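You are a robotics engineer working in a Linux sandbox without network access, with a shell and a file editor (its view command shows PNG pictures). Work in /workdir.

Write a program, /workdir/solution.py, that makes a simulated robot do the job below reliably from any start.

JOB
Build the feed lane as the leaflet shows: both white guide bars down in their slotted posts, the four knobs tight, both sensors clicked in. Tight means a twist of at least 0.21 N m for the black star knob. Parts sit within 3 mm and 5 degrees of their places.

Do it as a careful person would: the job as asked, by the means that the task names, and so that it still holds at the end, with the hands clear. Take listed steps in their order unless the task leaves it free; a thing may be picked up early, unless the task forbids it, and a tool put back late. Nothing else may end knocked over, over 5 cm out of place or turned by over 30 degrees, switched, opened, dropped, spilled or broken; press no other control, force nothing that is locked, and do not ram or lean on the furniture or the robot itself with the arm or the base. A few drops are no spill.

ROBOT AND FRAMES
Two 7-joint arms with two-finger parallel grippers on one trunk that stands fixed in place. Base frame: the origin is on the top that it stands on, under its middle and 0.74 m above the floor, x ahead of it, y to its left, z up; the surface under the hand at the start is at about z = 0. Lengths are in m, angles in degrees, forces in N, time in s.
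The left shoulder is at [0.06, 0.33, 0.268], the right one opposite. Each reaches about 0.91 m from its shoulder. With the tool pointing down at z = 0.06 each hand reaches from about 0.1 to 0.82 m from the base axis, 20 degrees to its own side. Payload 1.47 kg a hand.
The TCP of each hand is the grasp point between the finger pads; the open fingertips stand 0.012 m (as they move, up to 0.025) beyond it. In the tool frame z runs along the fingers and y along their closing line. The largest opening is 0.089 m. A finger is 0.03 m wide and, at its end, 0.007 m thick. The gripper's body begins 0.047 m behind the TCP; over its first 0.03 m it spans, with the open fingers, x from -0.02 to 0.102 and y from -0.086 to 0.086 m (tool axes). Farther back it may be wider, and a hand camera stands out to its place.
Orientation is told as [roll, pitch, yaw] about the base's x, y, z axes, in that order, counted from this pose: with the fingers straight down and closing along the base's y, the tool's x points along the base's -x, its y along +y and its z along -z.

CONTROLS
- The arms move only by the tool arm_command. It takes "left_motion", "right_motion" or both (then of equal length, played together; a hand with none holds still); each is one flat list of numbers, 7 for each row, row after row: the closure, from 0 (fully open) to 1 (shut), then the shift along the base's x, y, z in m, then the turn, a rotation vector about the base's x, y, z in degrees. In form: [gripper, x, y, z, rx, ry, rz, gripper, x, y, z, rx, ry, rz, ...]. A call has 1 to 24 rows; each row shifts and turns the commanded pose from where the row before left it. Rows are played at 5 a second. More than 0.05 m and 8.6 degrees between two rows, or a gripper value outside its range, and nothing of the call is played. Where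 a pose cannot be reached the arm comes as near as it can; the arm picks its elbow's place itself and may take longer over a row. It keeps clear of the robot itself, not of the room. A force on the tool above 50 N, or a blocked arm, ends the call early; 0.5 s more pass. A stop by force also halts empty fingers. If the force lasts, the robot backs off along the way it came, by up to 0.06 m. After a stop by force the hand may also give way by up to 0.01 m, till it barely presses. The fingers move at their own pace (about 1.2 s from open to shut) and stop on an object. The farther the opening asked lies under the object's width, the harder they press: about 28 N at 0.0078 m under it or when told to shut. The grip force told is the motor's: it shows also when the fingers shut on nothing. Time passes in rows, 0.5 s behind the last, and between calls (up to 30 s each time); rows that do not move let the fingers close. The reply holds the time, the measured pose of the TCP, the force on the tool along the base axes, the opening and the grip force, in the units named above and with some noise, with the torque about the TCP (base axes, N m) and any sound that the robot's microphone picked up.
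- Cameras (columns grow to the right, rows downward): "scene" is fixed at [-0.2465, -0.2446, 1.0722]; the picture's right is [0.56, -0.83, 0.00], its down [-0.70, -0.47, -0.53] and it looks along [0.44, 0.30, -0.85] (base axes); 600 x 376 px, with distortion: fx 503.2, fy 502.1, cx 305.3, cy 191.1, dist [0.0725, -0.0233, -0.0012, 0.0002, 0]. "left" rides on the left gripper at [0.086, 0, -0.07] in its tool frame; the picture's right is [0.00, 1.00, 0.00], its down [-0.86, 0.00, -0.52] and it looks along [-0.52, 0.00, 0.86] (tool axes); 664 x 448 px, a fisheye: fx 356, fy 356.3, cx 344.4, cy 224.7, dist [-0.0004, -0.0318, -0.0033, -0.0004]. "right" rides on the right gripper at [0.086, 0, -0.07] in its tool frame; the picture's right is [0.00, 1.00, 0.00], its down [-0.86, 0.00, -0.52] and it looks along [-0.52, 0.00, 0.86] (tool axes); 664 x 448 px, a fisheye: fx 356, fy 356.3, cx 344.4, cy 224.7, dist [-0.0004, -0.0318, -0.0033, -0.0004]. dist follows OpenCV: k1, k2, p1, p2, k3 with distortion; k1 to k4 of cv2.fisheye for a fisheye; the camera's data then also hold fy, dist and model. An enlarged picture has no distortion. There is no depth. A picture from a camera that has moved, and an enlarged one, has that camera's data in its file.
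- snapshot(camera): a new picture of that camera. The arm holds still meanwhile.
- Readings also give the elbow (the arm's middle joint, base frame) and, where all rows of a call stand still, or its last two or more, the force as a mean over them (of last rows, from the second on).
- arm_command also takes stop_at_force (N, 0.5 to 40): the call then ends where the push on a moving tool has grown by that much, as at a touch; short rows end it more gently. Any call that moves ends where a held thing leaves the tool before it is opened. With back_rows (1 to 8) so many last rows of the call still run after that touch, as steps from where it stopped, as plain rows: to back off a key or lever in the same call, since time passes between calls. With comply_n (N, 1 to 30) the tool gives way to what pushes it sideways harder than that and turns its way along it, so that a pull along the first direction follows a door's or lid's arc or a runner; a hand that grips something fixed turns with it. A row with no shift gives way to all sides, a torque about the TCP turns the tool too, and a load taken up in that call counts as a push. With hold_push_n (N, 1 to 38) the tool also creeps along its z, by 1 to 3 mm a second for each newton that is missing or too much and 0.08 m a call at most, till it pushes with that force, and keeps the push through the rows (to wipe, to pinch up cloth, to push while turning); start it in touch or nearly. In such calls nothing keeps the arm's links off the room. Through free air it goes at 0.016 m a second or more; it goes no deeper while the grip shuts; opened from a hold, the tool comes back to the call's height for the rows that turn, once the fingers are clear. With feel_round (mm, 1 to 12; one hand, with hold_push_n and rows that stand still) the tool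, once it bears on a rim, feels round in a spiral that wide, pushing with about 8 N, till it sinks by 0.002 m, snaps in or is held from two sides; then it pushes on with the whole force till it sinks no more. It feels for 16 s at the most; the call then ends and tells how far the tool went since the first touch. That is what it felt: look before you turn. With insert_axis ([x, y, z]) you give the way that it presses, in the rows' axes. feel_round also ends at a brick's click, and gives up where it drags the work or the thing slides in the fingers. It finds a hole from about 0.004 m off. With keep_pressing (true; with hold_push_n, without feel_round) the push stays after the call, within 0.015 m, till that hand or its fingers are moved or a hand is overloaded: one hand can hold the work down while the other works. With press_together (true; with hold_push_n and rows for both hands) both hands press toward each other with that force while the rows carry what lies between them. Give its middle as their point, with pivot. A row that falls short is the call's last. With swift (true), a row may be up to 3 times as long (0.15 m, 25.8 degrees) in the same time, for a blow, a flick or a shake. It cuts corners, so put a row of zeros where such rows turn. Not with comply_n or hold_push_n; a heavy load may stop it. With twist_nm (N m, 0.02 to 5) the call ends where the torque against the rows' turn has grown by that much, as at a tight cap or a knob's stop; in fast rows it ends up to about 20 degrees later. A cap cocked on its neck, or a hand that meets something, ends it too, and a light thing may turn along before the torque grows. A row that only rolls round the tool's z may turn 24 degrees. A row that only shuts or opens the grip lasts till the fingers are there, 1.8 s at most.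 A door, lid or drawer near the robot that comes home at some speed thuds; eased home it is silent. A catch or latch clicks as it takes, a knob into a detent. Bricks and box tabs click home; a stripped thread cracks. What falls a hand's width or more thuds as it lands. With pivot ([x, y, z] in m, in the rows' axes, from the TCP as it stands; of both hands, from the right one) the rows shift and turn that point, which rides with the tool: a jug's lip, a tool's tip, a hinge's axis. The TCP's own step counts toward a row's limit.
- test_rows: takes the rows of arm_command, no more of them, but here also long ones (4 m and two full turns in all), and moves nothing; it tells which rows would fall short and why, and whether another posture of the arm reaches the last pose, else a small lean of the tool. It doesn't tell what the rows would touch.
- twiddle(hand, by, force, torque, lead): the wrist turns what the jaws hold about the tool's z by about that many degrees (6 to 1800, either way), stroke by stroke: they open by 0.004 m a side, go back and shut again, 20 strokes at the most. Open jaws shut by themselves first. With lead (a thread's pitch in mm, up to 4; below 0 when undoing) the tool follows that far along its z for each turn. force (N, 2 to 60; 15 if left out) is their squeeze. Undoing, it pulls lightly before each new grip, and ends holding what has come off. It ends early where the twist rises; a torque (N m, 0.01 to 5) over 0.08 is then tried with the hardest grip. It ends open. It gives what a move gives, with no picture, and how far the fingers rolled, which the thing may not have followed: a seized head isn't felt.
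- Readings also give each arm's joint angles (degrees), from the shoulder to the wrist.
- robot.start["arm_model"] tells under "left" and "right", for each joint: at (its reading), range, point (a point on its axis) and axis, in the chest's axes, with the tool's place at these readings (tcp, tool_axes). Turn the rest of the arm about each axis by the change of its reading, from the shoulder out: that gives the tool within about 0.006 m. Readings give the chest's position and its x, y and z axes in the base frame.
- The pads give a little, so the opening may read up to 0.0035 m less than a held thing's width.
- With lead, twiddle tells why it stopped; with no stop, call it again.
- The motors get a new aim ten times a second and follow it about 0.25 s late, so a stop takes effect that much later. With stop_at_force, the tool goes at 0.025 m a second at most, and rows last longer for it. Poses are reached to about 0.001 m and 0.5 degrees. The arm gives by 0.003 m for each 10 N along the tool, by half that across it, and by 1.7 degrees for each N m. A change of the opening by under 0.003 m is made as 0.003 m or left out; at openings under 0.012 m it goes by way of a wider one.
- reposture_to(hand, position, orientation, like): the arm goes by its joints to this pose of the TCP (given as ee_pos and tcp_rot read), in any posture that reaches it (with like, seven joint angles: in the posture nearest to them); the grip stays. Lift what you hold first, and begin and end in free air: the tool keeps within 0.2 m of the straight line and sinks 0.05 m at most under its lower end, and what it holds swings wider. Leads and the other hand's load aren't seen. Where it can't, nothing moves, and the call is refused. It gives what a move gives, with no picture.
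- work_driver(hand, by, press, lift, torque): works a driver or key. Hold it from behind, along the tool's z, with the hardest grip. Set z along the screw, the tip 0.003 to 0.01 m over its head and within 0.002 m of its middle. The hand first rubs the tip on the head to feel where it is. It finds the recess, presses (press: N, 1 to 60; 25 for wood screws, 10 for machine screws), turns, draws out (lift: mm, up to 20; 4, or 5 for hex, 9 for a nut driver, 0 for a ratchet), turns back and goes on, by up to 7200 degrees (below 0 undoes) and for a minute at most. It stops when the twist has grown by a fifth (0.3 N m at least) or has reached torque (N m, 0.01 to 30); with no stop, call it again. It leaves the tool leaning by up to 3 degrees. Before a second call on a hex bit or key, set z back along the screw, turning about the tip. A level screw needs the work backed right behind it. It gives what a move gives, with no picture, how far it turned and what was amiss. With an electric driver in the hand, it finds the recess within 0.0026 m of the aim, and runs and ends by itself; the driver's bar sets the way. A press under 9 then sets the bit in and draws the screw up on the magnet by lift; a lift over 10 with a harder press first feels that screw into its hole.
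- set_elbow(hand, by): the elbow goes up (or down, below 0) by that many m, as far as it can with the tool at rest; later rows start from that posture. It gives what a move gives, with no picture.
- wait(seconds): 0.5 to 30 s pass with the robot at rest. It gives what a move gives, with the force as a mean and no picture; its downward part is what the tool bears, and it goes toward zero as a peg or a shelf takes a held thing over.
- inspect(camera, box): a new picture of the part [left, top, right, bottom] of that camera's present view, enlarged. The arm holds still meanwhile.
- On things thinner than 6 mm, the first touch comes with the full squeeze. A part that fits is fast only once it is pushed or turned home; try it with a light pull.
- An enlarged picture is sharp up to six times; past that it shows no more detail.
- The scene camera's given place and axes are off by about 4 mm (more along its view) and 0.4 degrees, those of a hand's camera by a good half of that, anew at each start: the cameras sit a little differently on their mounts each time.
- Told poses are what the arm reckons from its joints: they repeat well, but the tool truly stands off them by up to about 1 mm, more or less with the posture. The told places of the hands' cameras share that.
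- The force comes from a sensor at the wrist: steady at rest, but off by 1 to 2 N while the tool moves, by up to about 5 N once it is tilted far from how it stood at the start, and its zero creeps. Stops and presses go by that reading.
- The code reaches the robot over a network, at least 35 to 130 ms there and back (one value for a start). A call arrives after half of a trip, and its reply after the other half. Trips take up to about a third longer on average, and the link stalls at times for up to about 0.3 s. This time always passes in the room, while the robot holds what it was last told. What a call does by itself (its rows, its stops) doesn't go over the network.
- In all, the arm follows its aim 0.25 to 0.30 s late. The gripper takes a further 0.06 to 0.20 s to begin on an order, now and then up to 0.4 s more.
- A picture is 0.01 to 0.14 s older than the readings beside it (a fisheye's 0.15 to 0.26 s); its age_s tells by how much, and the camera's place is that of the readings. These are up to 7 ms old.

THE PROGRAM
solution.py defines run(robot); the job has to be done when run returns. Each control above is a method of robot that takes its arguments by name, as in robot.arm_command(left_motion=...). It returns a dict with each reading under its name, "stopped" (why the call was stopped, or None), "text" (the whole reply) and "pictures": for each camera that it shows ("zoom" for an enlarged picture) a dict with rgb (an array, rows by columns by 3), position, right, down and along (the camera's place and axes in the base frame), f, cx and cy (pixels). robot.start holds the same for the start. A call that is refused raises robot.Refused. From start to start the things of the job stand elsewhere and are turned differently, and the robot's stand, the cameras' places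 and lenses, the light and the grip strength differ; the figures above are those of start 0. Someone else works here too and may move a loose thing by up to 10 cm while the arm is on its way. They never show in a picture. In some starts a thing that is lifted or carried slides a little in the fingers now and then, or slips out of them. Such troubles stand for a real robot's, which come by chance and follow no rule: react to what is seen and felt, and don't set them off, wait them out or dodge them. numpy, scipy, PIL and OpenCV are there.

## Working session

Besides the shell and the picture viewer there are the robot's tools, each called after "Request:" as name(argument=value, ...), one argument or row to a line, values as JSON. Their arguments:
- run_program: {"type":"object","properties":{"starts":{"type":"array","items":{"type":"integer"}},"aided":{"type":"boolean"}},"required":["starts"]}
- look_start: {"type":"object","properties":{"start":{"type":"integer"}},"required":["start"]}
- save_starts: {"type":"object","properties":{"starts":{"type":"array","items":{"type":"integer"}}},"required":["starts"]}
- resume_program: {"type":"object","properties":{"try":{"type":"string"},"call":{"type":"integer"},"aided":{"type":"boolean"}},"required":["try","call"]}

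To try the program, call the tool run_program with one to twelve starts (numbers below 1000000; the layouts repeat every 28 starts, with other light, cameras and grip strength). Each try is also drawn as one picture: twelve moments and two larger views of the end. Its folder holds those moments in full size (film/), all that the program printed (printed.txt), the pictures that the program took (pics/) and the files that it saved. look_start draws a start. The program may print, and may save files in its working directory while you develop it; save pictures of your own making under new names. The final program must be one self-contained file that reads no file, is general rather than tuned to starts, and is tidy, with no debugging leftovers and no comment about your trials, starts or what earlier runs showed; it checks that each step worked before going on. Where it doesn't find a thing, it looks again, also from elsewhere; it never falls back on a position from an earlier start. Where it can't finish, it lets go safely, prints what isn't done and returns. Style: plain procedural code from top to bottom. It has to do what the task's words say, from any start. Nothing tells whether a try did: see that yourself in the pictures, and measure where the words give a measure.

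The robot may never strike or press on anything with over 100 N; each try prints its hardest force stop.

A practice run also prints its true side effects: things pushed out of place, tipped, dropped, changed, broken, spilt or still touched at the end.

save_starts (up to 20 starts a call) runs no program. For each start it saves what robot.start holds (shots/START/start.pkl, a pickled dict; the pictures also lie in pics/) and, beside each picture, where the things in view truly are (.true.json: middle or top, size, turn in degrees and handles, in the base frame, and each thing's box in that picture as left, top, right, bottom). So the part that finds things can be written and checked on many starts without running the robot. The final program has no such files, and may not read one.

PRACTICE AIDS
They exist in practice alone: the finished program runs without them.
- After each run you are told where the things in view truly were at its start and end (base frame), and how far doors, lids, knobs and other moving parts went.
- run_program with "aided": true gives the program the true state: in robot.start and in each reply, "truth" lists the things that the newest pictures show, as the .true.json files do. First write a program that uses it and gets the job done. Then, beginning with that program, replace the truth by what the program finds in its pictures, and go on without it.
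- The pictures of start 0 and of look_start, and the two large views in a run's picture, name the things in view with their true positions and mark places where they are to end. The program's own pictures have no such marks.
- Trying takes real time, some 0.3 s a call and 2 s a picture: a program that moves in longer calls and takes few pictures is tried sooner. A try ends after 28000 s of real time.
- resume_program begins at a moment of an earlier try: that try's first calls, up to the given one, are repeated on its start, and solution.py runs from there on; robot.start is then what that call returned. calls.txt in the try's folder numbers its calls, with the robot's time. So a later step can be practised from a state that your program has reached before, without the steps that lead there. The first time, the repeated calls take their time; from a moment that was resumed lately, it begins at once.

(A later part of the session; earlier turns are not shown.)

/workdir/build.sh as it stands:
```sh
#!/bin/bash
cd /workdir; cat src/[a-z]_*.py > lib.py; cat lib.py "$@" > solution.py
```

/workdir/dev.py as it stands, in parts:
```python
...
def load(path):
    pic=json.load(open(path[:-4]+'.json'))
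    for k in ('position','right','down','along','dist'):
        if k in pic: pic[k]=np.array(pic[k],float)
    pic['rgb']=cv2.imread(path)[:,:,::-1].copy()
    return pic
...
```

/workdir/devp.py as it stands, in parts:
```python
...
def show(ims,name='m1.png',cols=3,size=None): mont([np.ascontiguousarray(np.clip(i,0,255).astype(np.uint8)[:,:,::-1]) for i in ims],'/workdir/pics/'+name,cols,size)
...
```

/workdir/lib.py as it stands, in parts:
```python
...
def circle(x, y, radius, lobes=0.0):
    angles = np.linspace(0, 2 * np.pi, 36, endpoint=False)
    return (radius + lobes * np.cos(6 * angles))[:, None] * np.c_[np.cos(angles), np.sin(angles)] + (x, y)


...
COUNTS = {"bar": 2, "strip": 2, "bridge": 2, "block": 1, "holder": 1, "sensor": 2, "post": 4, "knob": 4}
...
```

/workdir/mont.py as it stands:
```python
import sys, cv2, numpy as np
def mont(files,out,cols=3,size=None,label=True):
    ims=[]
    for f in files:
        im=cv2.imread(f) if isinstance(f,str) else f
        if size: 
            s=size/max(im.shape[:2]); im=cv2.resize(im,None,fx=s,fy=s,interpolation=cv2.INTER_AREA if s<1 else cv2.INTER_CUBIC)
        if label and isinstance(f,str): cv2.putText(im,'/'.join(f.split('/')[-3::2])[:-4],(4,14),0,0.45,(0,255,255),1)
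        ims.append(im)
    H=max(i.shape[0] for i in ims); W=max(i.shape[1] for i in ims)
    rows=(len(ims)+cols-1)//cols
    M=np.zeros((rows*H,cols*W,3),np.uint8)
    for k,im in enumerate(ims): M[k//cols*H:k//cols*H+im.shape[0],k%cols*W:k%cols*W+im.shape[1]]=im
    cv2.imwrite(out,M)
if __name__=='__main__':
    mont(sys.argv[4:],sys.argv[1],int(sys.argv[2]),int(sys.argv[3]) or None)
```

```bash
cd /workdir && cat src/e_see.py src/f_find.py src/z_tmp.py
```

```text
# ------------------------------------------------------------------ pictures

def camera_pose(data):
    T = np.eye(4)
    T[:3] = np.array([data["right"], data["down"], data["along"], data["position"]], float).T
    return T


def read_picture(hand, data):
    """A hand camera's picture, with the camera's corrected pose and what of the robot is in the way."""
    gap = finger_gap(hand)
    return SimpleNamespace(
        hand=hand, rgb=np.asarray(data["rgb"], np.float32), pose=camera_pose(data) @ cell.mount[hand], tool=tcp(hand),
        f=np.array([data["f"], data.get("fy", data["f"])]), middle=np.array([data["cx"], data["cy"]]),
        fisheye=data.get("dist"), spheres=np.vstack([cell.mast] + [present_spheres(h, False)[0] for h in HANDS]),
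        fingers=[(FINGER, tcp(hand) @ pose((0, side * (gap / 2 + 0.006), tip_reach(gap) - 0.029))) for side in (-1, 1)],
        slopes=None, colours=None)


def snapshot(hand):
    return read_picture(hand, cell.robot.snapshot(camera=hand)["pictures"][hand])


def lens_at(hand, tool):
    """The hand's camera as it would stand with the tool at that pose."""
    lens = cell.lens[hand]
    return SimpleNamespace(**{**vars(lens), "pose": tool @ inv(lens.tool) @ lens.pose})


def enlargement(hand, points):
    """An enlarged picture that covers the points."""
    height, width = cell.lens[hand].rgb.shape[:2]
    pixels = np.clip(project(lens_at(hand, tcp(hand)), points), 0, (width, height))
    size = np.clip(np.ptp(pixels, axis=0).max() + 20, 120, height)
    corner = np.clip((pixels.min(axis=0) + pixels.max(axis=0) - size) / 2, 0, (width - size, height - size))
    box = [int(v) for v in (*corner, *(corner + size))]
    return read_picture(hand, cell.robot.inspect(camera=hand, box=box)["pictures"]["zoom"])


def project(picture, points):
    local = (np.asarray(points) - picture.pose[:3, 3]) @ picture.pose[:3, :3]
    if picture.fisheye is None:
        return local[..., :2] / np.maximum(local[..., 2:], 1e-3) * picture.f + picture.middle
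    off = norm(local[..., :2], axis=-1, keepdims=True) + 1e-12
    angle = np.arctan2(off, local[..., 2:])
    bent = np.where(angle < 1.2, angle * np.polyval([*picture.fisheye[::-1], 1], angle ** 2), 9)
    return local[..., :2] / off * bent * picture.f + picture.middle


def sample(image, pixels):
    """The image at pixels (rows x columns x 2); zero outside it."""
    return cv2.remap(image, np.clip(pixels, -9, 9999).astype(np.float32), None, cv2.INTER_LINEAR)


def behind_solid(points, eye, planes):
    """Which points a convex solid hides from the eye."""
    here, there = points @ planes[:, :3].T - planes[:, 3], planes[:, :3] @ eye - planes[:, 3]
    crossing = here / np.where(here == there, 1e-12, here - there)
    enter = np.where(here > 0, np.where(there > 0, 9, crossing), 0).max(axis=1)
    return enter < np.where((here <= 0) & (there > 0), crossing, 1).min(axis=1)


def behind_spheres(points, eye, spheres):
    spheres = spheres[norm(spheres[:, :3] - eye, axis=1) > spheres[:, 3] + 0.014]
    rays, toward = points - eye, spheres[:, :3] - eye
    along = np.clip(unit(rays) @ toward.T, 0, norm(rays, axis=1, keepdims=True))
    return ((toward ** 2).sum(axis=1) - 2 * along * (unit(rays) @ toward.T) + along ** 2 < spheres[:, 3] ** 2).any(axis=1)


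def hidden(points, eye, things):
    """Which points the things, each a (shape, pose), hide from the eye."""
    mask = np.zeros(len(points), bool)
    for form, T in things:
        near = norm(np.cross(unit(points - eye), T[:3, 3] - eye), axis=1) < form.span
        for planes in form.solids if near.any() else ():
            mask[near] |= behind_solid(carry(inv(T), points[near]), carry(inv(T), eye), planes)
    return mask


def visible_edges(picture, form, T, things):
    """Places and steps, in the shape's frame, of the edge samples that the picture can show."""
    eye = picture.pose[:3, 3]
    points, steps, radii = form.edges[:, :3], form.edges[:, 3:6], form.edges[:, 6:7]
    points = points + radii * unit(np.cross(steps, carry(inv(T), eye) - points))
    pixels = project(picture, carry(T, points))
    keep = ((pixels > 4) & (pixels < np.array(picture.rgb.shape[1::-1]) - 5)).all(axis=1)
    placed = carry(T, points[keep])
    keep[keep] = ~(behind_spheres(placed, eye, picture.spheres) |
                   hidden(placed, eye, [(form, T), *things, *picture.fingers]))
    return points[keep], steps[keep]


def edge_candidates(picture, pixels, normals, reach):
    """Offsets (pixels) and strengths of the clearest brightness or colour steps across each sample."""
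    if picture.slopes is None:
        smooth = cv2.GaussianBlur(picture.rgb, (0, 0), 1.0)
        picture.slopes = [cv2.Sobel(smooth, -1, *d, scale=1 / 8) for d in ((1, 0), (0, 1))] + [smooth.mean(axis=2)]
    offsets = np.arange(-reach, reach + 1.0)
    gx, gy, level = (sample(image, pixels[:, None] + offsets[:, None] * normals[:, None]) for image in picture.slopes)
    nx, ny = normals[:, None, None, 0], normals[:, None, None, 1]
    across, along = norm(gx * nx + gy * ny, axis=2), norm(gy * nx - gx * ny, axis=2)
    before, here, after = across[:, :-2], across[:, 1:-1], across[:, 2:]
    contrast = (np.maximum(across - along - 0.5, 0) / (level + 25))[:, 1:-1] * (here > before) * (here >= after)
    where = offsets[1:-1] + np.clip((before - after) / np.minimum(2 * (before - 2 * here + after), -1e-6), -1, 1)
    best = np.argsort(-contrast, axis=1)[:, :4]
    contrast = np.take_along_axis(contrast, best, axis=1)
    return np.take_along_axis(where, best, axis=1), contrast / (contrast + 0.03)


def measure(form, pictures, place, values, spread, reach, things):
    """For each visible edge sample: how it moves with the values, where steps lie near it (both
    in m), their strengths, the sample's weight and the size of a pixel there."""
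    rows = []
    for picture in pictures:
        T = place(values, picture)
        points, steps = visible_edges(picture, form, T, things)
        if not len(points):
            continue
        pixels = project(picture, carry(T, points))
        tangents = project(picture, carry(T, points + steps)) - pixels
        normals = unit(tangents) @ [[0, 1], [-1, 0]]
        grain = norm(carry(T, points) - picture.pose[:3, 3], axis=1) / picture.f[0]
        moves = [((project(picture, carry(place(values + d, picture), points)) - pixels) * normals).sum(axis=1)
                 for d in 0.01 * np.diag(spread)]
        where, strength = edge_candidates(picture, pixels, normals, int(min(reach / np.median(grain), 70)) + 4)
        rows.append((100 * np.transpose(moves) * grain[:, None], where * grain[:, None], strength,
                     np.minimum(norm(tangents, axis=1) / 5, 1), grain))
    return [np.concatenate(column) for column in zip(*rows)]


def fit_edges(form, pictures, place, spread, reach, things=(), starts=24):
    """Fits values, expected near zero within `spread`, so that the shape at place(values, picture)
    lies on the edges in the pictures. Also tells what share of its visible edges is borne out."""
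    spread = np.array(spread, float)
    values, support = np.zeros(len(spread)), 0.0
    for reach, starts in ((reach, starts), (reach / 4, 1), (0.0005, 1)):
        seen = measure(form, pictures, place, values, spread, reach, things)
        if not seen or seen[3].sum() < 4:
            return values, 0.0
        moves, where, strength, weight, grain = seen
        finest = np.maximum(0.7 * grain, 0.00015)
        trust = weight * min(0.3, 60 / weight.sum())
        guesses = cell.rng.normal(size=(starts, len(spread))) * (np.arange(starts) > 0)[:, None]
        for width in np.geomspace(reach / 4, 0.0001, 10):
            width = np.maximum(width, finest)
            misses = where - (guesses @ moves.T)[..., None]
            match = strength * np.exp(-0.5 * (misses / width[:, None]) ** 2)
            share = match / (match.sum(axis=2, keepdims=True) + 0.25) * (trust / width ** 2)[:, None]
            stiffness = (moves.T * share.sum(axis=2)[:, None]) @ moves + np.eye(len(spread))
            pull = (share * misses).sum(axis=2) @ moves - guesses - values / spread
            guesses = guesses + np.linalg.solve(stiffness, pull[..., None])[..., 0]
        supports = match.max(axis=2) @ weight / weight.sum()
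        best = np.argmax(supports - 0.002 * ((guesses + values / spread) ** 2).sum(axis=1))
        values, support = values + guesses[best] * spread, supports[best]
    return values, support


# ------------------------------------------------------------------ finding things

BOX_CORNERS = np.array([(x, y, z) for z in (-1, 1) for x, y in CORNERS])
TOP_VIEW = 520      # pixels across a picture that is redrawn as seen straight down, 45 degrees to each side


def to_top_view(eye, points):
    rays = np.asarray(points) - eye
    return (rays[..., :2] / np.maximum(-rays[..., 2:], 0.005) + 1) * TOP_VIEW / 2


def paint(mask, pixels, value):
    cv2.fillConvexPoly(mask, cv2.convexHull(np.round(16 * np.clip(pixels, -9999, 9999)).astype(np.int32)), value, shift=4)


def colour_maps(picture):
    """The picture redrawn as seen straight down: where each colour is, judged against the brown
    of the bench, and where the robot leaves the view free."""
    eye = picture.pose[:3, 3]
    slopes = np.arange(TOP_VIEW) * 2 / TOP_VIEW - 1
    ground = eye + eye[2] * np.dstack([*np.meshgrid(slopes, slopes), np.full((TOP_VIEW, TOP_VIEW), -1)])
    pixels = project(picture, ground)
    free = (sample(np.ones(picture.rgb.shape[:2], np.float32), pixels) > 0.99).astype(np.uint8)
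    for *middle, radius in picture.spheres:
        if norm(middle - eye) > radius + 0.014 and middle[2] < eye[2] - radius:
            paint(free, to_top_view(eye, middle + 1.1 * radius * BALL), 0)
    for form, T in picture.fingers:
        paint(free, to_top_view(eye, carry(T, BOX_CORNERS * form.half)), 0)
    free &= ((ground[..., :2] > cell.bench[0] - 0.03) & (ground[..., :2] < cell.bench[1] + 0.02)).all(axis=2)
    red, green, blue = np.log(sample(cv2.GaussianBlur(picture.rgb, (0, 0), 0.6), pixels) + 4).transpose(2, 0, 1)
    tones = np.dstack([red - blue, green - (red + blue) / 2, (red + green + blue) / 3])
    brown = tones[(free > 0) & (np.abs(tones[..., 0] - 0.5) < 0.4) & (np.abs(tones[..., 1]) < 0.15)]
    if len(brown) < 2000:
        return {}, free
    brown = brown[brown[:, 0] > np.percentile(brown[:, 0], 80) - 0.14]
    warm, green, light = (tones - np.median(brown, axis=0)).transpose(2, 0, 1)
    grey = (warm > -0.8) & (warm < -0.15) & (np.abs(green) < 0.2)
    return {"green": (green > 0.3) & (warm < 0.2), "blue": (warm < -0.9) & (green < 0.3), "red": (warm > 0.5) & (green < -0.3),
            "orange": (warm > 0.75) & (green > -0.3), "grey": grey, "dark": grey & (light < 0.3),
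            "light": (warm > -0.8) & (np.abs(green) < 0.2) & (light > 0) & (warm < -0.15 + 0.2 * np.maximum(light - 0.4, 0))}, free


BALL = unit(np.vstack([BOX_CORNERS, np.eye(3), -np.eye(3)]).astype(float))


def outline_points(kind, T):
    """Points that span a thing, and points that span the piece of it which is sure to show its colour."""
    if kind == "sensor":
        cap = [(*p, z) for p in circle(0, 0, 0.0105)[::3] for z in (0.002, 0.027)]
        return carry(T, cap + [(*p, -0.027) for p in circle(0, 0, 0.0105)[::3]]), carry(T, cap)
    if kind == "knob":
        points = carry(T, [(*p, z) for p in circle(0, 0, 0.0155)[::3] for z in (0, 0.011)])
        return points, points
    corners = carry(T, BOX_CORNERS * SHAPES[kind].half)
    corners[:, 2] = np.maximum(corners[:, 2], 0)
    return corners, corners[np.argsort(corners[:, 2])[4:]] if kind == "post" else corners


def match_outline(kind, T, eye, evidence, window):
    """Slides a thing's outline, as seen at pose T, over a window of the evidence (1 for its colour,
    -1 for another, 0 for unknown); gives the best score and pose."""
    whole, sure = (to_top_view(eye, p) for p in outline_points(kind, T))
    corner = np.floor(whole.min(axis=0)) - 5
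    masks = np.zeros((2, *(np.ceil(whole.max(axis=0)) + 6 - corner).astype(int)[::-1]), np.uint8)
    paint(masks[0], whole - corner, 1)
    paint(masks[1], sure - corner, 1)
    ring = cv2.dilate(masks[0], np.ones((9, 9), np.uint8)) - masks[0]
    template = (masks[1] / max(masks[1].sum(), 1) - ring / ring.sum()).astype(np.float32) / 2
    size = tuple(int(v) for v in np.array(template.shape[::-1]) + 2 * window)
    patch = cv2.warpAffine(evidence, np.c_[np.eye(2), window - corner], size)
    _, score, _, at = cv2.minMaxLoc(cv2.matchTemplate(patch, template, cv2.TM_CCORR))
    return score, nudged(T, (*((np.array(at) - window) * 2 / TOP_VIEW * (eye[2] - outline_points(kind, T)[1][:, 2].mean())), 0))


def suggestions(picture, kind, things):
    """For each patch of the right colour that no known thing explains: poses worth a closer test."""
    if picture.colours is None:
        picture.colours = colour_maps(picture)
    form, eye, (colours, free) = SHAPES[kind], picture.pose[:3, 3], picture.colours
    if not colours:
        return
    free = free.copy()
    for known, T in things:
        if known is not PLATE or form.colour in ("dark", "grey"):
            corners = carry(T, BOX_CORNERS * (known.half + 0.002))
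            paint(free, to_top_view(eye, np.maximum(corners, (-9, -9, 0))), 0)
    evidence = np.where(colours[form.colour], free, -1.0 * free).astype(np.float32)
    count, _, boxes, middles = cv2.connectedComponentsWithStats(
        cv2.morphologyEx((evidence > 0).astype(np.uint8), cv2.MORPH_OPEN, np.ones((3, 3), np.uint8)))
    for box, middle in zip(boxes[1:], middles[1:]):
        found = []
        for rest in form.rests:
            lying = pose(turn=rest)
            lying[2, 3] = np.abs(lying[2, :3]) @ form.half if kind != "plate" else 0
            sure = outline_points(kind, lying)[1]
            spot = eye + (eye[2] - sure[:, 2].mean()) * np.array([*(middle * 2 / TOP_VIEW - 1), -1])
            area = cv2.contourArea(cv2.convexHull(to_top_view(eye, sure - sure.mean(axis=0) + spot).astype(np.float32)))
            if box[4] < 0.3 * area:
                continue
            span, sectors, step = YAW_SEARCH.get(kind, (180, 1, 4))
            window = int(min(max(box[2:4]) / 3 + 6, 60))
            for sector in np.arange(0, span, step).reshape(sectors, -1):
                tries = []
                for yaw in sector:
                    T = flat(yaw=yaw) @ lying
                    T = nudged(T, spot - outline_points(kind, T)[1].mean(axis=0))
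                    tries.append(match_outline(kind, T, eye, evidence, window))
                found.append(match_outline(kind, max(tries, key=lambda t: t[0])[1], eye, evidence, 6))
        found = [(score, T) for score, T in found if score > 0.45]
        if found:
            yield found


YAW_SEARCH = {"post": (360, 4, 10), "sensor": (360, 12, 30), "knob": (60, 1, 60), "block": (180, 1, 6)}


def refit(form, T, pictures, things, spread=(0.003, 0.003, 0.0005, 0.2, 0.2, 3), starts=24):
    """The pose near T at which the shape fits the pictures best, and how well."""
    reach = 2.5 * (max(spread[:3]) + np.radians(max(spread[3:])) * min(form.span, 0.05) / 2)
    values, support = fit_edges(form, pictures, lambda v, _: nudged(T, v[:3], v[3:]), spread, reach, things, starts)
    return nudged(T, values[:3], values[3:]), support


def aim_camera(hand, point, distance, yaws, slants=(0, 15, 30)):
    """Brings the hand's camera to where it sees the point from above; tells whether it could."""
    outward = unit((point - cell.arms[hand].points[0]) * (1, 1, 0))
    side = np.cross((0, 0, 1), outward) * (1 if norm((point - cell.arms[hand].points[0])[:2]) < 0.4 else -1)
    around = point + 0.03 * BOX_CORNERS[:4]
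    for slant in slants:
        for yaw in yaws:
            T = pose(point, slant * side) @ flat(yaw=yaw) @ DOWN @ pose((0.2 * distance - 0.086, 0, 0.07 - distance))
            way = plan_moves(hand, [T], present_gripper(hand), obstacles(), hand_room=0.03)
            if way is None:
                continue
            middles, radii, owner = body_spheres(hand, way[:1], HOUSING)
            body = np.vstack([np.c_[middles[0], radii][owner < 7], other_spheres(hand, movable=True)])
            if not behind_spheres(around, lens_at(hand, T).pose[:3, 3], body).any():
                go_to(hand, way, beads(point, T[:3, 3], 0.07))
                play(hand, still(hand))
                return True
    return False


def yaws_near(yaw):
    return yaw + np.array([0, 40, -40, 80, -80, 130, -130, 180])


def present_yaw(hand):
    return np.degrees(np.arctan2(*-tcp(hand)[1::-1, 0]))


def hands_by_nearness(point):
    return sorted(HANDS, key=lambda hand: norm(point - cell.arms[hand].points[0]))


def view_from_above(point, distance):
    for hand in hands_by_nearness(point):
        if aim_camera(hand, point, distance, yaws_near(present_yaw(hand))):
            return snapshot(hand)
    return None


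def box(low, high):
    return pose(np.add(low, high) / 2), np.subtract(high, low) / 2


def find_plate():
    """Finds the base plate, and from it the bench, the walls and the leaflet's stand."""
    for x, y in ((0.27, 0.0), (0.3, 0.15), (0.3, -0.15), (0.2, 0.0), (0.35, 0.3), (0.35, -0.3)):
        picture = view_from_above(np.array([x, y, 0]), 0.5)
        for found in suggestions(picture, "plate", []) if picture else ():
            T, support = refit(PLATE, max(found, key=lambda f: f[0])[1], [picture], [], (0.004, 0.004, 0.002, 0.3, 0.3, 2), 60)
            print("plate", found[0][0], T[:3, 3], support)
            if support > 0.25:
                set_plate(T)
                return
    raise Trouble("the base plate was not found")


def set_plate(T):
    x, y = T[:2, 3]
    cell.plate = flat(x, y, 0, np.degrees(np.arctan(T[1, 0] / T[0, 0])))
    cell.bench = np.array([(x - 0.37, y - 0.65), (x + 0.43, y + 0.65)])
    cell.wall_x, cell.wall_y = x + 0.445, y - 0.695
    cell.leaflet = pose((x + 0.227, y, 0), (0, 29.5, 0)) @ pose((0.07, 0, 0.158))
    cell.fixed = [(cell.leaflet, LEAFLET.half)]


def solve_mount(pictures):
    """How the camera truly sits on its mount, and where the plate is, from pictures of the plate
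    that were taken with the hand turned different ways."""
    def expected(values, picture):
        return picture.pose @ inv(pose(values[:3], values[3:6])) @ inv(picture.pose) @ \
            nudged(cell.plate, (*values[6:8], 0), (0, 0, values[8]))

    def misfit(values):
        errors = [values[:3] / 0.003, values[3:6] / 0.25]
        for picture, T in fits:
            below, E = picture.pose[:3, 3] * (1, 1, 0), expected(values, picture)
            errors += [(carry(E @ inv(T), below) - below) / 0.0003, turn_between(T, E) / 0.06]
        return np.concatenate(errors)

    values = np.zeros(9)
    for spread, tries in ((0.003, 80), (0.001, 30)):
        fits = [(p, *refit(PLATE, expected(values, p), [p], [], [spread] * 3 + [100 * spread] * 3, tries)) for p in pictures]
        fits = [(p, T) for p, T, support in fits if support > max(0.4, 0.8 * max(f[2] for f in fits))]
        values = least_squares(misfit, values, loss="soft_l1", x_scale=[0.001] * 3 + [0.1] * 3 + [0.001, 0.001, 0.1]).x
    return pose(values[:3], values[3:6]), nudged(cell.plate, (*values[6:8], 0), (0, 0, values[8])), len(fits)


COUNTS = {"bar": 2, "strip": 2, "bridge": 2, "block": 1, "holder": 1, "sensor": 2, "post": 4, "knob": 4}


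def known_things(without=None):
    return [(PLATE, cell.plate), (LEAFLET, cell.leaflet)] + \
        [(SHAPES[part.kind], part.pose) for part in cell.parts if part is not without and part.pose is not None]


def candidates(picture, kind, things, others=()):
    """Poses of things of one kind in the picture, each with how well the pictures bear it out."""
    form, results = SHAPES[kind], []
    for found in suggestions(picture, kind, things):
        found.sort(key=lambda f: -f[0])
        fits = []
        for score, T in found:
            if score > found[0][0] - 0.2:
                slack = 0.002 + 0.003 * picture.pose[2, 3]
                T, support = refit(form, T, [picture], things, (slack, slack, 0.0005, 0.2, 0.2, 2 + 0.1 / form.span), 12)
                fits.append((support, score, T))
        results.append(max(fits, key=lambda f: f[0]))
    return results


def present_gripper(hand):
    return hand_spheres(finger_gap(hand))
def obstacles():
    return cell.fixed
def setup(robot):
    cell.robot, cell.reply, cell.rng = robot, robot.start, np.random.default_rng(0)
    cell.arms = {hand: build_arm(hand) for hand in HANDS}
    cell.mast = np.vstack([beads(*c) for c in MAST_CAPSULES])
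    cell.closure = {hand: 0.0 for hand in HANDS}
    cell.held = {hand: None for hand in HANDS}
    cell.aim = {hand: tcp(hand) for hand in HANDS}
    cell.mount = {hand: np.eye(4) for hand in HANDS}
    cell.wall_x, cell.wall_y = 0.69, -0.5
    cell.fixed=[box((0.44,-2,0),(0.7,2,0.3)), box((-0.2, -2, 0), (1, 2, 0.15))]
    cell.bench=np.array([(-0.1,-0.9),(0.66,0.9)])
    cell.wall_x, cell.wall_y = 0.66, min(-0.48, (present_spheres("right")[0] @ (0, 1, 0, -1)).min() - 0.02)
    cell.lens = {hand: read_picture(hand, robot.start["pictures"][hand]) for hand in HANDS}
```

```bash
cd /workdir && cat devp.py t8.py t9.py e9.py offl.py; cat truths.py | head -30
```

```text
from offl import *
import dev, json, os
NOM=np.eye(4); NOM[:3,0]=(0,1,0); NOM[:3,1]=(-0.8572,0,-0.515); NOM[:3,2]=(-0.515,0,0.8572); NOM[:3,3]=(0.0866,0,-0.0698)
def fpic(path,hand='right',gap=0.0888,robot=False):
    d=dev.load(path); p=lib.read_picture(hand,d)
    if not robot:
        tool=p.pose@inv(NOM); g=hand_spheres(gap); p.spheres=np.c_[carry(tool,g[:,:3]),g[:,3]]
    return p
def draw(p,items,things=(),scale=1,gain=1.0):
    im=cv2.resize(np.clip(p.rgb*gain,0,255).astype(np.uint8),None,fx=scale,fy=scale,interpolation=cv2.INTER_CUBIC)
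    for form,T in items:
        pts,_=visible_edges(p,form,T,things)
        for u,v in (project(p,carry(T,pts))+0.5)*scale-0.5:
            cv2.circle(im,(int(round(u*16)),int(round(v*16))),8,(0,255,255),-1,cv2.LINE_AA,4)
    return im
def yaw_of(T): return np.degrees(np.arctan2(T[1,0],T[0,0]))
def data(run):
    d=pickle.load(open(f'/workdir/runs/{run}/data.pkl','rb'))
    for p in d['pics']:
        p.rgb=p.rgb.astype(np.float32); p.fingers=[(FINGER,T) for T in p.fingers]
    return d
from mont import mont
def show(ims,name='m1.png',cols=3,size=None): mont([np.ascontiguousarray(np.clip(i,0,255).astype(np.uint8)[:,:,::-1]) for i in ims],'/workdir/pics/'+name,cols,size)
RUNS={s:('012' if s in (0,6) else '013')+f'_start{s}' for s in range(14)}
def vis_idx(picture,form,T,things=()):
    eye=picture.pose[:3,3]; pts=pts_of(picture,form,T); px=project(picture,carry(T,pts))
    keep=((px>4)&(px<np.array(picture.rgb.shape[1::-1])-5)).all(axis=1); pl=carry(T,pts[keep])
    keep[keep]=~(behind_spheres(pl,eye,picture.spheres)|hidden(pl,eye,[(form,T),*things,*picture.fingers])); return keep
def pts_of(picture,form,T):
    e=form.edges; return e[:,:3]+e[:,6:7]*unit(np.cross(e[:,3:6],carry(inv(T),picture.pose[:3,3])-e[:,:3]))
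def lin(make,dims,names,picture,place,v,spread,width,things=()):
    """normal equations rows for own values and dims"""
    form=make(dims); T=place(v,picture); k=vis_idx(picture,form,T,things)
    if k.sum()<5: return None
    P=pts_of(picture,form,T)[k]; px=project(picture,carry(T,P)); tg=project(picture,carry(T,P+form.edges[k,3:6]))-px; n=unit(tg)@[[0,1],[-1,0]]
    g=norm(carry(T,P)-picture.pose[:3,3],axis=1)/picture.f[0]
    J=[((project(picture,carry(place(v+d,picture),P))-px)*n).sum(1)*100*g for d in 0.01*np.diag(spread)]
    for nm in names:
        f2=make({**dims,nm:dims[nm]+1e-6})
        if len(f2.edges)!=len(form.edges): f2=make({**dims,nm:dims[nm]-1e-6}); sg=-1
        else: sg=1
        J.append(sg*((project(picture,carry(T,pts_of(picture,f2,T)[k]))-px)*n).sum(1)*1000*g)
    wh,st=edge_candidates(picture,px,n,int(3*width/np.median(g))+4); wh=wh*g[:,None]
    w=np.maximum(width,0.7*g)[:,None]; m=st*np.exp(-.5*(wh/w)**2); sh=m/(m.sum(1,keepdims=True)+.25)*np.minimum(norm(tg,axis=1)/5,1)[:,None]*0.1/w**2
    J=np.array(J).T; return (J.T*sh.sum(1))@J, (sh*wh).sum(1)@J
def caldata(s):
    d=data(RUNS[s]); M=pickle.load(open('/workdir/mounts.pkl','rb'))[s]; d['plate']=M['plate']
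    for p in d['pics']: p.pose=p.pose@M[p.hand]
    return d
def tpose(t):
    T=flat(*t['centre'],t['yaw'])
    if t['tilt']>45: T=T@pose(turn=(0,t['tilt'],0))
    return T
from devp import *
import sys
fake(0); R=[]
for s in map(int,sys.argv[2:]):
    d=caldata(s); set_plate(d['plate']); cell.parts=[]
    TT=[(t['name'].split()[-1],t) for t in d['truth']]
    t0=time.time()
    for i,p in enumerate(d['pics']):
        if p.tag not in('survey','close'): continue
        for kind in COUNTS:
            things=known_things()+[(SHAPES[k],flat(*t['centre'],t['yaw'])) for k,t in TT if k=='bar' and kind!='bar']
            for sup,score,T in candidates(p,kind,things):
                e,t=min([(norm(T[:3,3]-t['centre']),n) for n,(k,t) in enumerate(TT) if k==kind]+[(9,-1)])
                if kind=='holder': e=norm(T[:3,3]-carry(d['plate'],(0.16,-0.18,0.015)))
                dy=(yaw_of(T)-TT[t][1]['yaw'])%360 if t>=0 else 0
                ang=np.degrees(np.arctan2(norm(T[:2,3]-p.pose[:2,3]),p.pose[2,3]-T[2,3]))
                R.append((s,i,p.tag,kind,sup,score,e,t,dy,ang,T))
    print(s,time.time()-t0)
pickle.dump(R,open(sys.argv[1],'wb'))
from devp import *
import matplotlib; matplotlib.use('Agg'); import matplotlib.pyplot as plt
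R=pickle.load(open('ra.pkl','rb'))+pickle.load(open('rb.pkl','rb'))
f,ax=plt.subplots(2,4,figsize=(20,10))
for a,k in zip(ax.ravel(),COUNTS):
    for r in R:
        if r[3]==k:
            ok=r[6]<0.004; c='g' if ok else 'orange' if r[6]<0.02 else 'r'
            if ok and k=='post' and abs(r[8]-180)>10: c='b'
            a.plot(r[5],r[4],'o' if r[2]=='survey' else '+',color=c,ms=5)
    a.set_title(k); a.grid()
plt.tight_layout(); plt.savefig('pics/o1.png',dpi=90)


import pickle
LOG=[]
def keep(p,tag):
    q=SimpleNamespace(**vars(p)); q.rgb=p.rgb.astype(np.uint8); q.slopes=q.colours=None; q.fingers=[T for _,T in p.fingers]; q.tag=tag
    LOG.append(q)
def run(robot):
    setup(robot); truth={}
    t0=time.time()
    snap=robot.snapshot
    def snap2(**k):
        r=snap(**k)
        for t in r.get('truth',[]): truth[(t['name'],tuple(t['centre']))]=t
        return r
    cell.robot=SimpleNamespace(**{n:getattr(robot,n) for n in ('inspect','arm_command','reposture_to','start','Refused')},snapshot=snap2)
    try:
        find_plate()
        for hand,s in zip(HANDS,(1,-1)):
            for y,yaw in ((0.13,-70),(0.13,70),(0.0,0),(-0.13,0)):
                pt=carry(cell.plate,(0,s*y,0.014))
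                if aim_camera(hand,pt,0.33,yaws_near(yaw)[:5]):
                    keep(enlargement(hand,np.vstack([pt+BOX_CORNERS[:4]*(0.085,0.08,0),pt+BOX_CORNERS[:4]*(0.055,0.04,0)+(0,0,0.13)])),'cal')
                else: print('no view',hand,y,yaw)
        for y,xs in ((0.15,(0.18,-0.12)),(0.42,(-0.12,0.05,0.25)),(-0.15,(0.18,-0.12)),(-0.42,(-0.12,0.05,0.25))):
            for x in xs:
                p=view_from_above(carry(cell.plate,(x,y,0)),0.48)
                if p: keep(p,'survey')
                else: print('no survey',x,y)
        ts=sorted(truth.values(),key=lambda t:t['centre'][1]); seen=set()
        for t in ts:
            kind=t['name'].split()[-1]
            if kind in seen and kind!='post' or kind=='strip': continue
            seen.add(kind); c=np.array(t['centre']); p=view_from_above(c,0.26)
            if not p: continue
            keep(p,'close'); keep(enlargement(p.hand,c+BOX_CORNERS*(max(t['size'][:2])*.6,max(t['size'][:2])*.6,t['size'][2]/2)),'zoom '+kind)
            for u in ts:
                e=np.array(u['centre']); uv=project(p,e); k2=u['name'].split()[-1]
                if 0.17<norm((e-p.pose[:3,3])[:2])<0.35 and 60<uv[0]<600 and 30<uv[1]<260 and k2 in('knob','block','sensor','post') and ('o',k2) not in seen:
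                    seen.add(('o',k2)); keep(enlargement(p.hand,e+BOX_CORNERS*np.array(u['size']).max()*.55),'zoom '+k2); break
        print(round(time.time()-t0))
    finally:
        pickle.dump(dict(pics=LOG,truth=list(truth.values()),plate=getattr(cell,'plate',None)),open('data.pkl','wb'))
import pickle, types, numpy as np, importlib
import lib
from lib import *
class Ref(Exception): pass
def fake(s):
    st=pickle.load(open(f'/workdir/shots/{s}/start.pkl','rb')); r=types.SimpleNamespace(start=st,Refused=Ref); lib.setup(r); return r
np.set_printoptions(precision=3,suppress=True,linewidth=180)
import json, pickle, numpy as np
def things(s):
    out={}
    for c in ('scene','left','right'):
        try: d=json.load(open(f'/workdir/shots/{s}/pics/000_{c}.true.json'))
        except Exception: continue
        for t in d['things']:
            out[(t['name'],tuple(t['centre']))]=t
    return sorted(out.values(), key=lambda t:t['name'])
if __name__=='__main__':
    for s in range(14):
        d=pickle.load(open(f'/workdir/shots/{s}/start.pkl','rb'))
        print('---',s,'L',d['left_ee_pos'],d['left_tcp_rot'],'R',d['right_ee_pos'],d['right_tcp_rot'], 'sh', d['arm_model']['left']['point'][0], d['chest position'], 'f',d['pictures']['left']['f'],d['pictures']['right']['f'],d['pictures']['left']['rgb'].shape)
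        cur=None; line=''
        for t in things(s):
            if t['name']!=cur:
                line+=f"\n  {t['name'].split()[-1]} {t['size'] if s<2 else ''}:"; cur=t['name']
            line+=f" ({t['centre'][0]:.2f},{t['centre'][1]:.2f},{t['centre'][2]:.3f},{t['yaw']:.0f}{'' if t['tilt']==0 else ',T'+str(t['tilt'])})"
        print(line[1:])
```

View /workdir/start0/pics/000_scene.png

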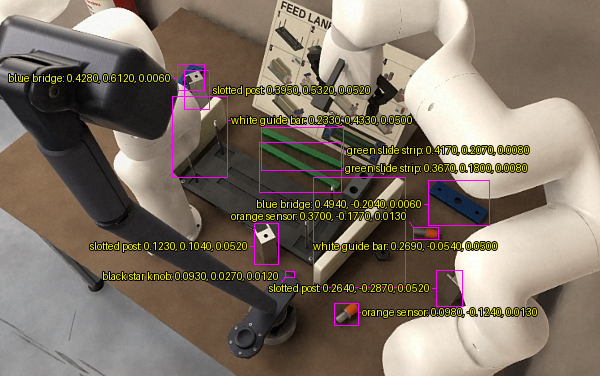

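```bash
cd /workdir && cat > t9.py <<'EOF'
from devp import *
import sys
R=pickle.load(open('ra.pkl','rb'))+pickle.load(open('rb.pkl','rb'))
W,H=480,400
ims=[]
for k in COUNTS:
    im=np.full((H,W,3),255,np.uint8)
    X=lambda sc:int((sc-0.4)/0.6*W); Y=lambda su:int(H-su*H)
    for v in np.arange(0.4,1,0.1): cv2.line(im,(X(v),0),(X(v),H),(220,220,220))
    for v in np.arange(0,1,0.1): cv2.line(im,(0,Y(v)),(W,Y(v)),(220,220,220))
    for r in R:
        if r[3]==k:
            ok=r[6]<0.004; c=(0,160,0) if ok else (255,160,0) if r[6]<0.02 else (255,0,0)
            if ok and k=='post' and abs(r[8]-180)>10: c=(0,0,255)
            cv2.circle(im,(X(r[5]),Y(r[4])),3,c,-1 if r[2]=='survey' else 1)
    cv2.putText(im,k,(5,20),0,0.7,(0,0,0),2); ims.append(im)
show(ims,'o1.png',4)
EOF
./build.sh; python3 t9.py; python3 truths.py
```

```text
--- 0 L [0.0678, 0.73, 0.3181] [-0.1, 0.1, 0.0] R [0.319, 0.0354, 0.3861] [0.0, -0.1, 0.0] sh [0.06, 0.33, 0.0] [0.0002, 0.0001, 0.2679] f 356.0 356.0 (448, 664, 3)
  knob [0.032, 0.028, 0.024]: (0.01,0.47,0.012,2) (0.22,0.59,0.012,-120) (0.09,0.03,0.012,155)
  bridge [0.044, 0.14, 0.012]: (0.43,0.61,0.006,104) (0.49,-0.20,0.006,174)
  strip [0.24, 0.018, 0.016]: (0.37,0.18,0.008,-90) (0.42,0.21,0.008,-85)
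  sensor [0.026, 0.026, 0.054]: (0.10,-0.12,0.013,-19,T91) (0.37,-0.18,0.013,-68,T91)
  block [0.022, 0.054, 0.055]: (0.29,0.52,0.028,156)
  post [0.04, 0.034, 0.105]: (0.11,0.49,0.052,-124) (0.40,0.53,0.052,-27) (0.26,-0.29,0.052,-108) (0.12,0.10,0.052,-118)
  bar [0.3, 0.022, 0.099]: (0.23,0.43,0.050,2) (0.27,-0.05,0.050,-8)
--- 1 L [0.3916, -0.0117, 0.3883] [0.0, 0.0, 0.0] R [0.1866, -0.7096, 0.3884] [0.0, 0.1, 0.2] sh [0.06, 0.33, 0.0] [-0.0001, -0.0001, 0.268] f 356.0 356.0 (448, 664, 3)
  knob [0.032, 0.028, 0.024]: (0.10,-0.03,0.012,-161) (0.19,0.21,0.012,-68) (0.17,-0.46,0.012,167)
  bridge [0.044, 0.14, 0.012]: (0.39,0.20,0.006,83) (0.51,-0.48,0.006,121)
  strip [0.24, 0.018, 0.016]: (0.40,-0.15,0.008,-96) (0.48,-0.06,0.008,-97)
  sensor [0.026, 0.026, 0.054]: (0.28,-0.59,0.013,108,T91) (0.47,-0.31,0.032,87)
  block [0.022, 0.054, 0.055]: (0.44,0.28,0.028,-83)
  post [0.04, 0.034, 0.105]: (0.12,0.23,0.052,-6) (0.49,0.34,0.052,127) (0.03,-0.45,0.052,-156) (0.30,-0.51,0.052,-23)
  bar [0.3, 0.022, 0.099]: (0.37,0.13,0.050,8) (0.43,-0.39,0.050,0)
--- 2 L [0.4631, -0.0124, 0.3649] [0.0, 0.0, 0.1] R [0.0683, -0.7305, 0.3312] [0.0, 0.0, 0.0] sh [0.06, 0.33, 0.0] [-0.0, 0.0001, 0.2679] f 356.0 356.0 (448, 664, 3)
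  knob : (0.34,0.32,0.012,-142) (0.44,0.11,0.012,149) (0.22,-0.57,0.012,23)
  bridge : (0.42,0.23,0.006,102) (0.37,-0.55,0.006,87)
  strip : (0.35,-0.14,0.008,-87) (0.40,-0.14,0.008,-92)
  sensor : (0.28,-0.41,0.013,174,T91) (0.36,-0.63,0.013,95,T91)
  block : (0.15,0.12,0.028,-128)
  post : (0.28,0.14,0.052,166) (0.51,0.09,0.052,-76) (0.13,-0.53,0.052,18) (0.50,-0.54,0.052,41)
  bar : (0.26,0.03,0.050,-6) (0.31,-0.46,0.050,0)
--- 3 L [0.3507, 0.1743, 0.3466] [0.0, 0.0, 0.0] R [0.3832, -0.081, 0.3278] [0.0, 0.0, 0.0] sh [0.06, 0.33, 0.0] [-0.0001, 0.0001, 0.268] f 356.0 356.0 (448, 664, 3)
  knob : (0.26,0.56,0.012,93) (0.21,0.70,0.012,-167) (0.20,-0.23,0.012,-121)
  bridge : (0.46,0.50,0.006,-110) (0.42,-0.12,0.006,-78)
  strip : (0.35,0.19,0.008,-97) (0.41,0.28,0.008,-86)
  sensor : (0.42,0.07,0.013,-12,T91) (0.33,-0.28,0.013,136,T91)
  block : (0.13,0.55,0.028,153)
  post : (0.08,0.16,0.052,-78) (0.28,0.50,0.052,-123) (0.21,-0.14,0.052,55) (0.08,-0.12,0.052,96)
  bar : (0.23,0.42,0.050,-2) (0.40,-0.05,0.050,1)
--- 4 L [0.3168, -0.0504, 0.4] [0.0, -0.1, 0.0] R [0.0695, -0.7301, 0.372] [-0.1, 0.0, 0.2] sh [0.06, 0.33, 0.0] [-0.0001, -0.0001, 0.2681] f 356.0 356.0 (448, 664, 3)
  knob : (0.38,0.07,0.012,115) (0.38,0.20,0.012,-121) (0.22,-0.71,0.012,2)
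  bridge : (0.14,-0.01,0.006,-25) (0.37,-0.61,0.006,-43)
  strip : (0.41,-0.19,0.008,-90) (0.45,-0.18,0.008,-89)
  sensor : (0.56,-0.69,0.013,-27,T91) (0.56,-0.54,0.013,-47,T91)
  block : (0.54,0.15,0.028,111)
  post : (0.14,0.22,0.052,-90) (0.51,0.21,0.052,-36) (0.08,-0.56,0.052,-174) (0.24,-0.62,0.052,-140)
  bar : (0.44,0.01,0.050,-2) (0.25,-0.48,0.050,2)
--- 5 L [0.3155, -0.0571, 0.3815] [0.0, 0.0, 0.1] R [0.4248, -0.4413, 0.4071] [0.1, 0.0, -0.1] sh [0.06, 0.33, 0.0] [0.0, -0.0001, 0.268] f 356.0 356.0 (448, 664, 3)
  knob : (0.39,0.22,0.012,109) (0.47,0.26,0.012,-96) (0.15,-0.22,0.012,-147)
  bridge : (0.28,0.36,0.006,116) (0.38,-0.55,0.006,39)
  strip : (0.41,-0.15,0.008,-92) (0.47,-0.14,0.008,-83)
  sensor : (0.23,-0.48,0.013,-66,T91) (0.38,-0.31,0.027,46)
  block : (0.12,-0.11,0.028,-106)
  post : (0.25,0.18,0.052,-25) (0.42,0.04,0.052,-176) (0.01,-0.22,0.052,-36) (0.45,-0.69,0.052,-112)
  bar : (0.38,0.10,0.050,0) (0.38,-0.41,0.050,-1)
--- 6 L [0.4628, -0.0017, 0.355] [0.0, 0.0, 0.1] R [0.3365, -0.4892, 0.3546] [-0.1, 0.1, 0.2] sh [0.06, 0.33, 0.0] [-0.0001, -0.0001, 0.2678] f 356.0 356.0 (448, 664, 3)
  knob : (0.08,0.07,0.012,116) (0.42,0.27,0.012,54) (0.09,-0.67,0.012,177)
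  bridge : (0.35,0.11,0.006,103) (0.14,-0.48,0.006,-11)
  strip : (0.39,-0.24,0.008,-91) (0.46,-0.24,0.008,-81)
  sensor : (0.34,-0.59,0.013,133,T91) (0.29,-0.68,0.013,-157,T91)
  block : (0.46,-0.06,0.028,48)
  post : (0.53,0.13,0.052,-47) (0.38,0.20,0.052,18) (0.42,-0.74,0.052,-133) (0.50,-0.60,0.052,105)
  bar : (0.37,0.02,0.050,3) (0.40,-0.52,0.050,-2)
--- 7 L [0.3165, -0.0466, 0.3896] [0.1, 0.1, 0.1] R [0.0688, -0.7301, 0.3886] [0.0, 0.0, 0.1] sh [0.06, 0.33, 0.0] [0.0001, -0.0, 0.2681] f 356.0 356.0 (448, 664, 3)
  knob : (0.23,0.17,0.012,36) (0.49,0.19,0.012,61) (0.44,-0.72,0.012,-104)
  bridge : (0.44,0.11,0.006,-99) (0.42,-0.64,0.006,91)
  strip : (0.39,-0.23,0.008,-91) (0.47,-0.26,0.008,-89)
  sensor : (0.04,-0.44,0.013,113,T91) (0.19,-0.41,0.013,-147,T96)
  block : (0.27,0.05,0.028,-18)
  post : (0.14,0.09,0.052,-34) (0.25,0.23,0.052,-4) (0.27,-0.65,0.052,-96) (0.57,-0.62,0.052,173)
  bar : (0.33,-0.03,0.050,-8) (0.37,-0.54,0.050,-1)
--- 8 L [0.3837, -0.0766, 0.3162] [-0.1, 0.1, 0.0] R [0.1866, -0.7099, 0.3607] [0.0, 0.0, 0.0] sh [0.06, 0.33, 0.0] [0.0, 0.0, 0.2681] f 356.0 356.0 (448, 664, 3)
  knob : (0.53,0.11,0.012,-149) (0.14,-0.00,0.012,27) (0.19,-0.66,0.012,-139)
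  bridge : (0.36,0.33,0.006,-74) (0.52,-0.53,0.006,-83)
  strip : (0.40,-0.17,0.008,-94) (0.46,-0.20,0.008,-85)
  sensor : (0.29,-0.52,0.013,-15,T91) (0.42,-0.72,0.013,-3,T91)
  block : (0.54,0.24,0.028,13)
  post : (0.37,0.17,0.052,142) (0.23,0.14,0.052,15) (0.31,-0.62,0.052,18) (0.64,-0.53,0.052,-23)
  bar : (0.37,0.05,0.050,-4) (0.36,-0.45,0.050,3)
--- 9 L [0.3618, 0.1484, 0.3261] [0.0, 0.0, 0.0] R [0.417, -0.2007, 0.3021] [-0.1, 0.0, 0.0] sh [0.06, 0.33, 0.0] [-0.0001, -0.0001, 0.2679] f 356.0 356.0 (448, 664, 3)
  knob : (0.44,0.43,0.012,-150) (0.25,0.35,0.012,164) (0.05,-0.16,0.012,123)
  bridge : (0.11,0.46,0.006,-110) (0.28,-0.42,0.006,-152)
  strip : (0.41,0.03,0.008,-84) (0.46,0.05,0.008,-88)
  sensor : (0.05,-0.23,0.013,166,T91) (0.28,-0.30,0.013,-130,T91)
  block : (0.16,0.28,0.028,160)
  post : (0.52,0.54,0.052,2) (0.28,0.51,0.052,2) (0.39,-0.31,0.052,-32) (0.52,-0.36,0.052,-41)
  bar : (0.38,0.29,0.050,0) (0.44,-0.22,0.050,-1)
--- 10 L [0.3717, 0.1236, 0.3234] [0.1, 0.1, 0.0] R [0.3347, -0.2036, 0.3809] [0.0, 0.0, 0.0] sh [0.06, 0.33, 0.0] [-0.0001, 0.0001, 0.268] f 356.0 356.0 (448, 664, 3)
  knob : (0.22,0.51,0.012,16) (0.09,0.19,0.012,84) (0.31,-0.39,0.012,-35)
  bridge : (0.37,0.41,0.006,-67) (0.51,-0.34,0.006,108)
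  strip : (0.40,0.12,0.008,-94) (0.48,0.04,0.008,-92)
  sensor : (0.23,-0.38,0.013,-128,T91) (0.08,-0.18,0.013,30,T91)
  block : (0.61,0.40,0.028,87)
  post : (0.38,0.53,0.052,-125) (0.23,0.41,0.052,94) (0.16,-0.10,0.052,-110) (0.32,-0.46,0.052,108)
  bar : (0.34,0.31,0.050,0) (0.35,-0.23,0.050,3)
--- 11 L [0.3188, -0.0274, 0.3728] [0.1, 0.0, 0.0] R [0.3251, -0.4226, 0.4013] [0.0, 0.0, 0.1] sh [0.06, 0.33, 0.0] [0.0002, -0.0001, 0.2679] f 356.0 356.0 (448, 664, 3)
  knob : (0.35,0.37,0.012,-150) (0.48,0.18,0.012,-5) (0.56,-0.45,0.012,113)
  bridge : (0.43,0.33,0.006,4) (0.43,-0.65,0.006,-96)
  strip : (0.40,-0.13,0.008,-95) (0.47,-0.16,0.008,-80)
  sensor : (0.27,-0.46,0.013,-28,T91) (0.47,-0.32,0.032,96)
  block : (0.54,0.11,0.028,175)
  post : (0.07,0.17,0.052,-15) (0.33,0.18,0.052,75) (0.10,-0.51,0.052,44) (0.19,-0.51,0.052,-67)
  bar : (0.26,0.09,0.050,12) (0.31,-0.39,0.050,1)
--- 12 L [0.3888, -0.0448, 0.3031] [-0.1, 0.0, 0.0] R [0.4708, -0.4696, 0.3356] [0.0, -0.1, 0.1] sh [0.06, 0.33, 0.0] [0.0, -0.0, 0.268] f 356.0 356.0 (448, 664, 3)
  knob : (0.41,0.36,0.012,-29) (0.29,0.35,0.012,50) (0.18,-0.25,0.012,-94)
  bridge : (0.57,0.30,0.006,-4) (0.43,-0.38,0.006,-89)
  strip : (0.39,0.02,0.008,-91) (0.45,-0.05,0.008,-82)
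  sensor : (0.41,-0.55,0.013,-47,T91) (0.28,-0.43,0.013,175,T91)
  block : (0.15,0.01,0.028,-95)
  post : (0.08,0.10,0.052,-166) (0.04,0.20,0.052,-50) (0.14,-0.09,0.052,-35) (0.06,-0.15,0.052,135)
  bar : (0.33,0.26,0.050,-16) (0.42,-0.31,0.050,-6)
--- 13 L [0.3888, -0.049, 0.3231] [0.0, 0.0, 0.0] R [0.1861, -0.7105, 0.3744] [-0.1, 0.0, 0.1] sh [0.06, 0.33, 0.0] [0.0, -0.0001, 0.268] f 356.0 356.0 (448, 664, 3)
  knob : (0.48,0.23,0.012,33) (0.22,0.20,0.012,107) (0.35,-0.45,0.012,44)
  bridge : (0.08,0.13,0.006,128) (0.44,-0.56,0.006,7)
  strip : (0.40,-0.11,0.008,-96) (0.46,-0.16,0.008,87)
  sensor : (0.17,-0.32,0.013,136,T96) (0.37,-0.55,0.013,82,T91)
  block : (0.54,0.15,0.028,119)
  post : (0.28,0.28,0.052,118) (0.17,-0.01,0.052,12) (0.25,-0.48,0.052,53) (0.17,-0.15,0.052,-104)
  bar : (0.31,0.08,0.050,-4) (0.28,-0.40,0.050,3)
```

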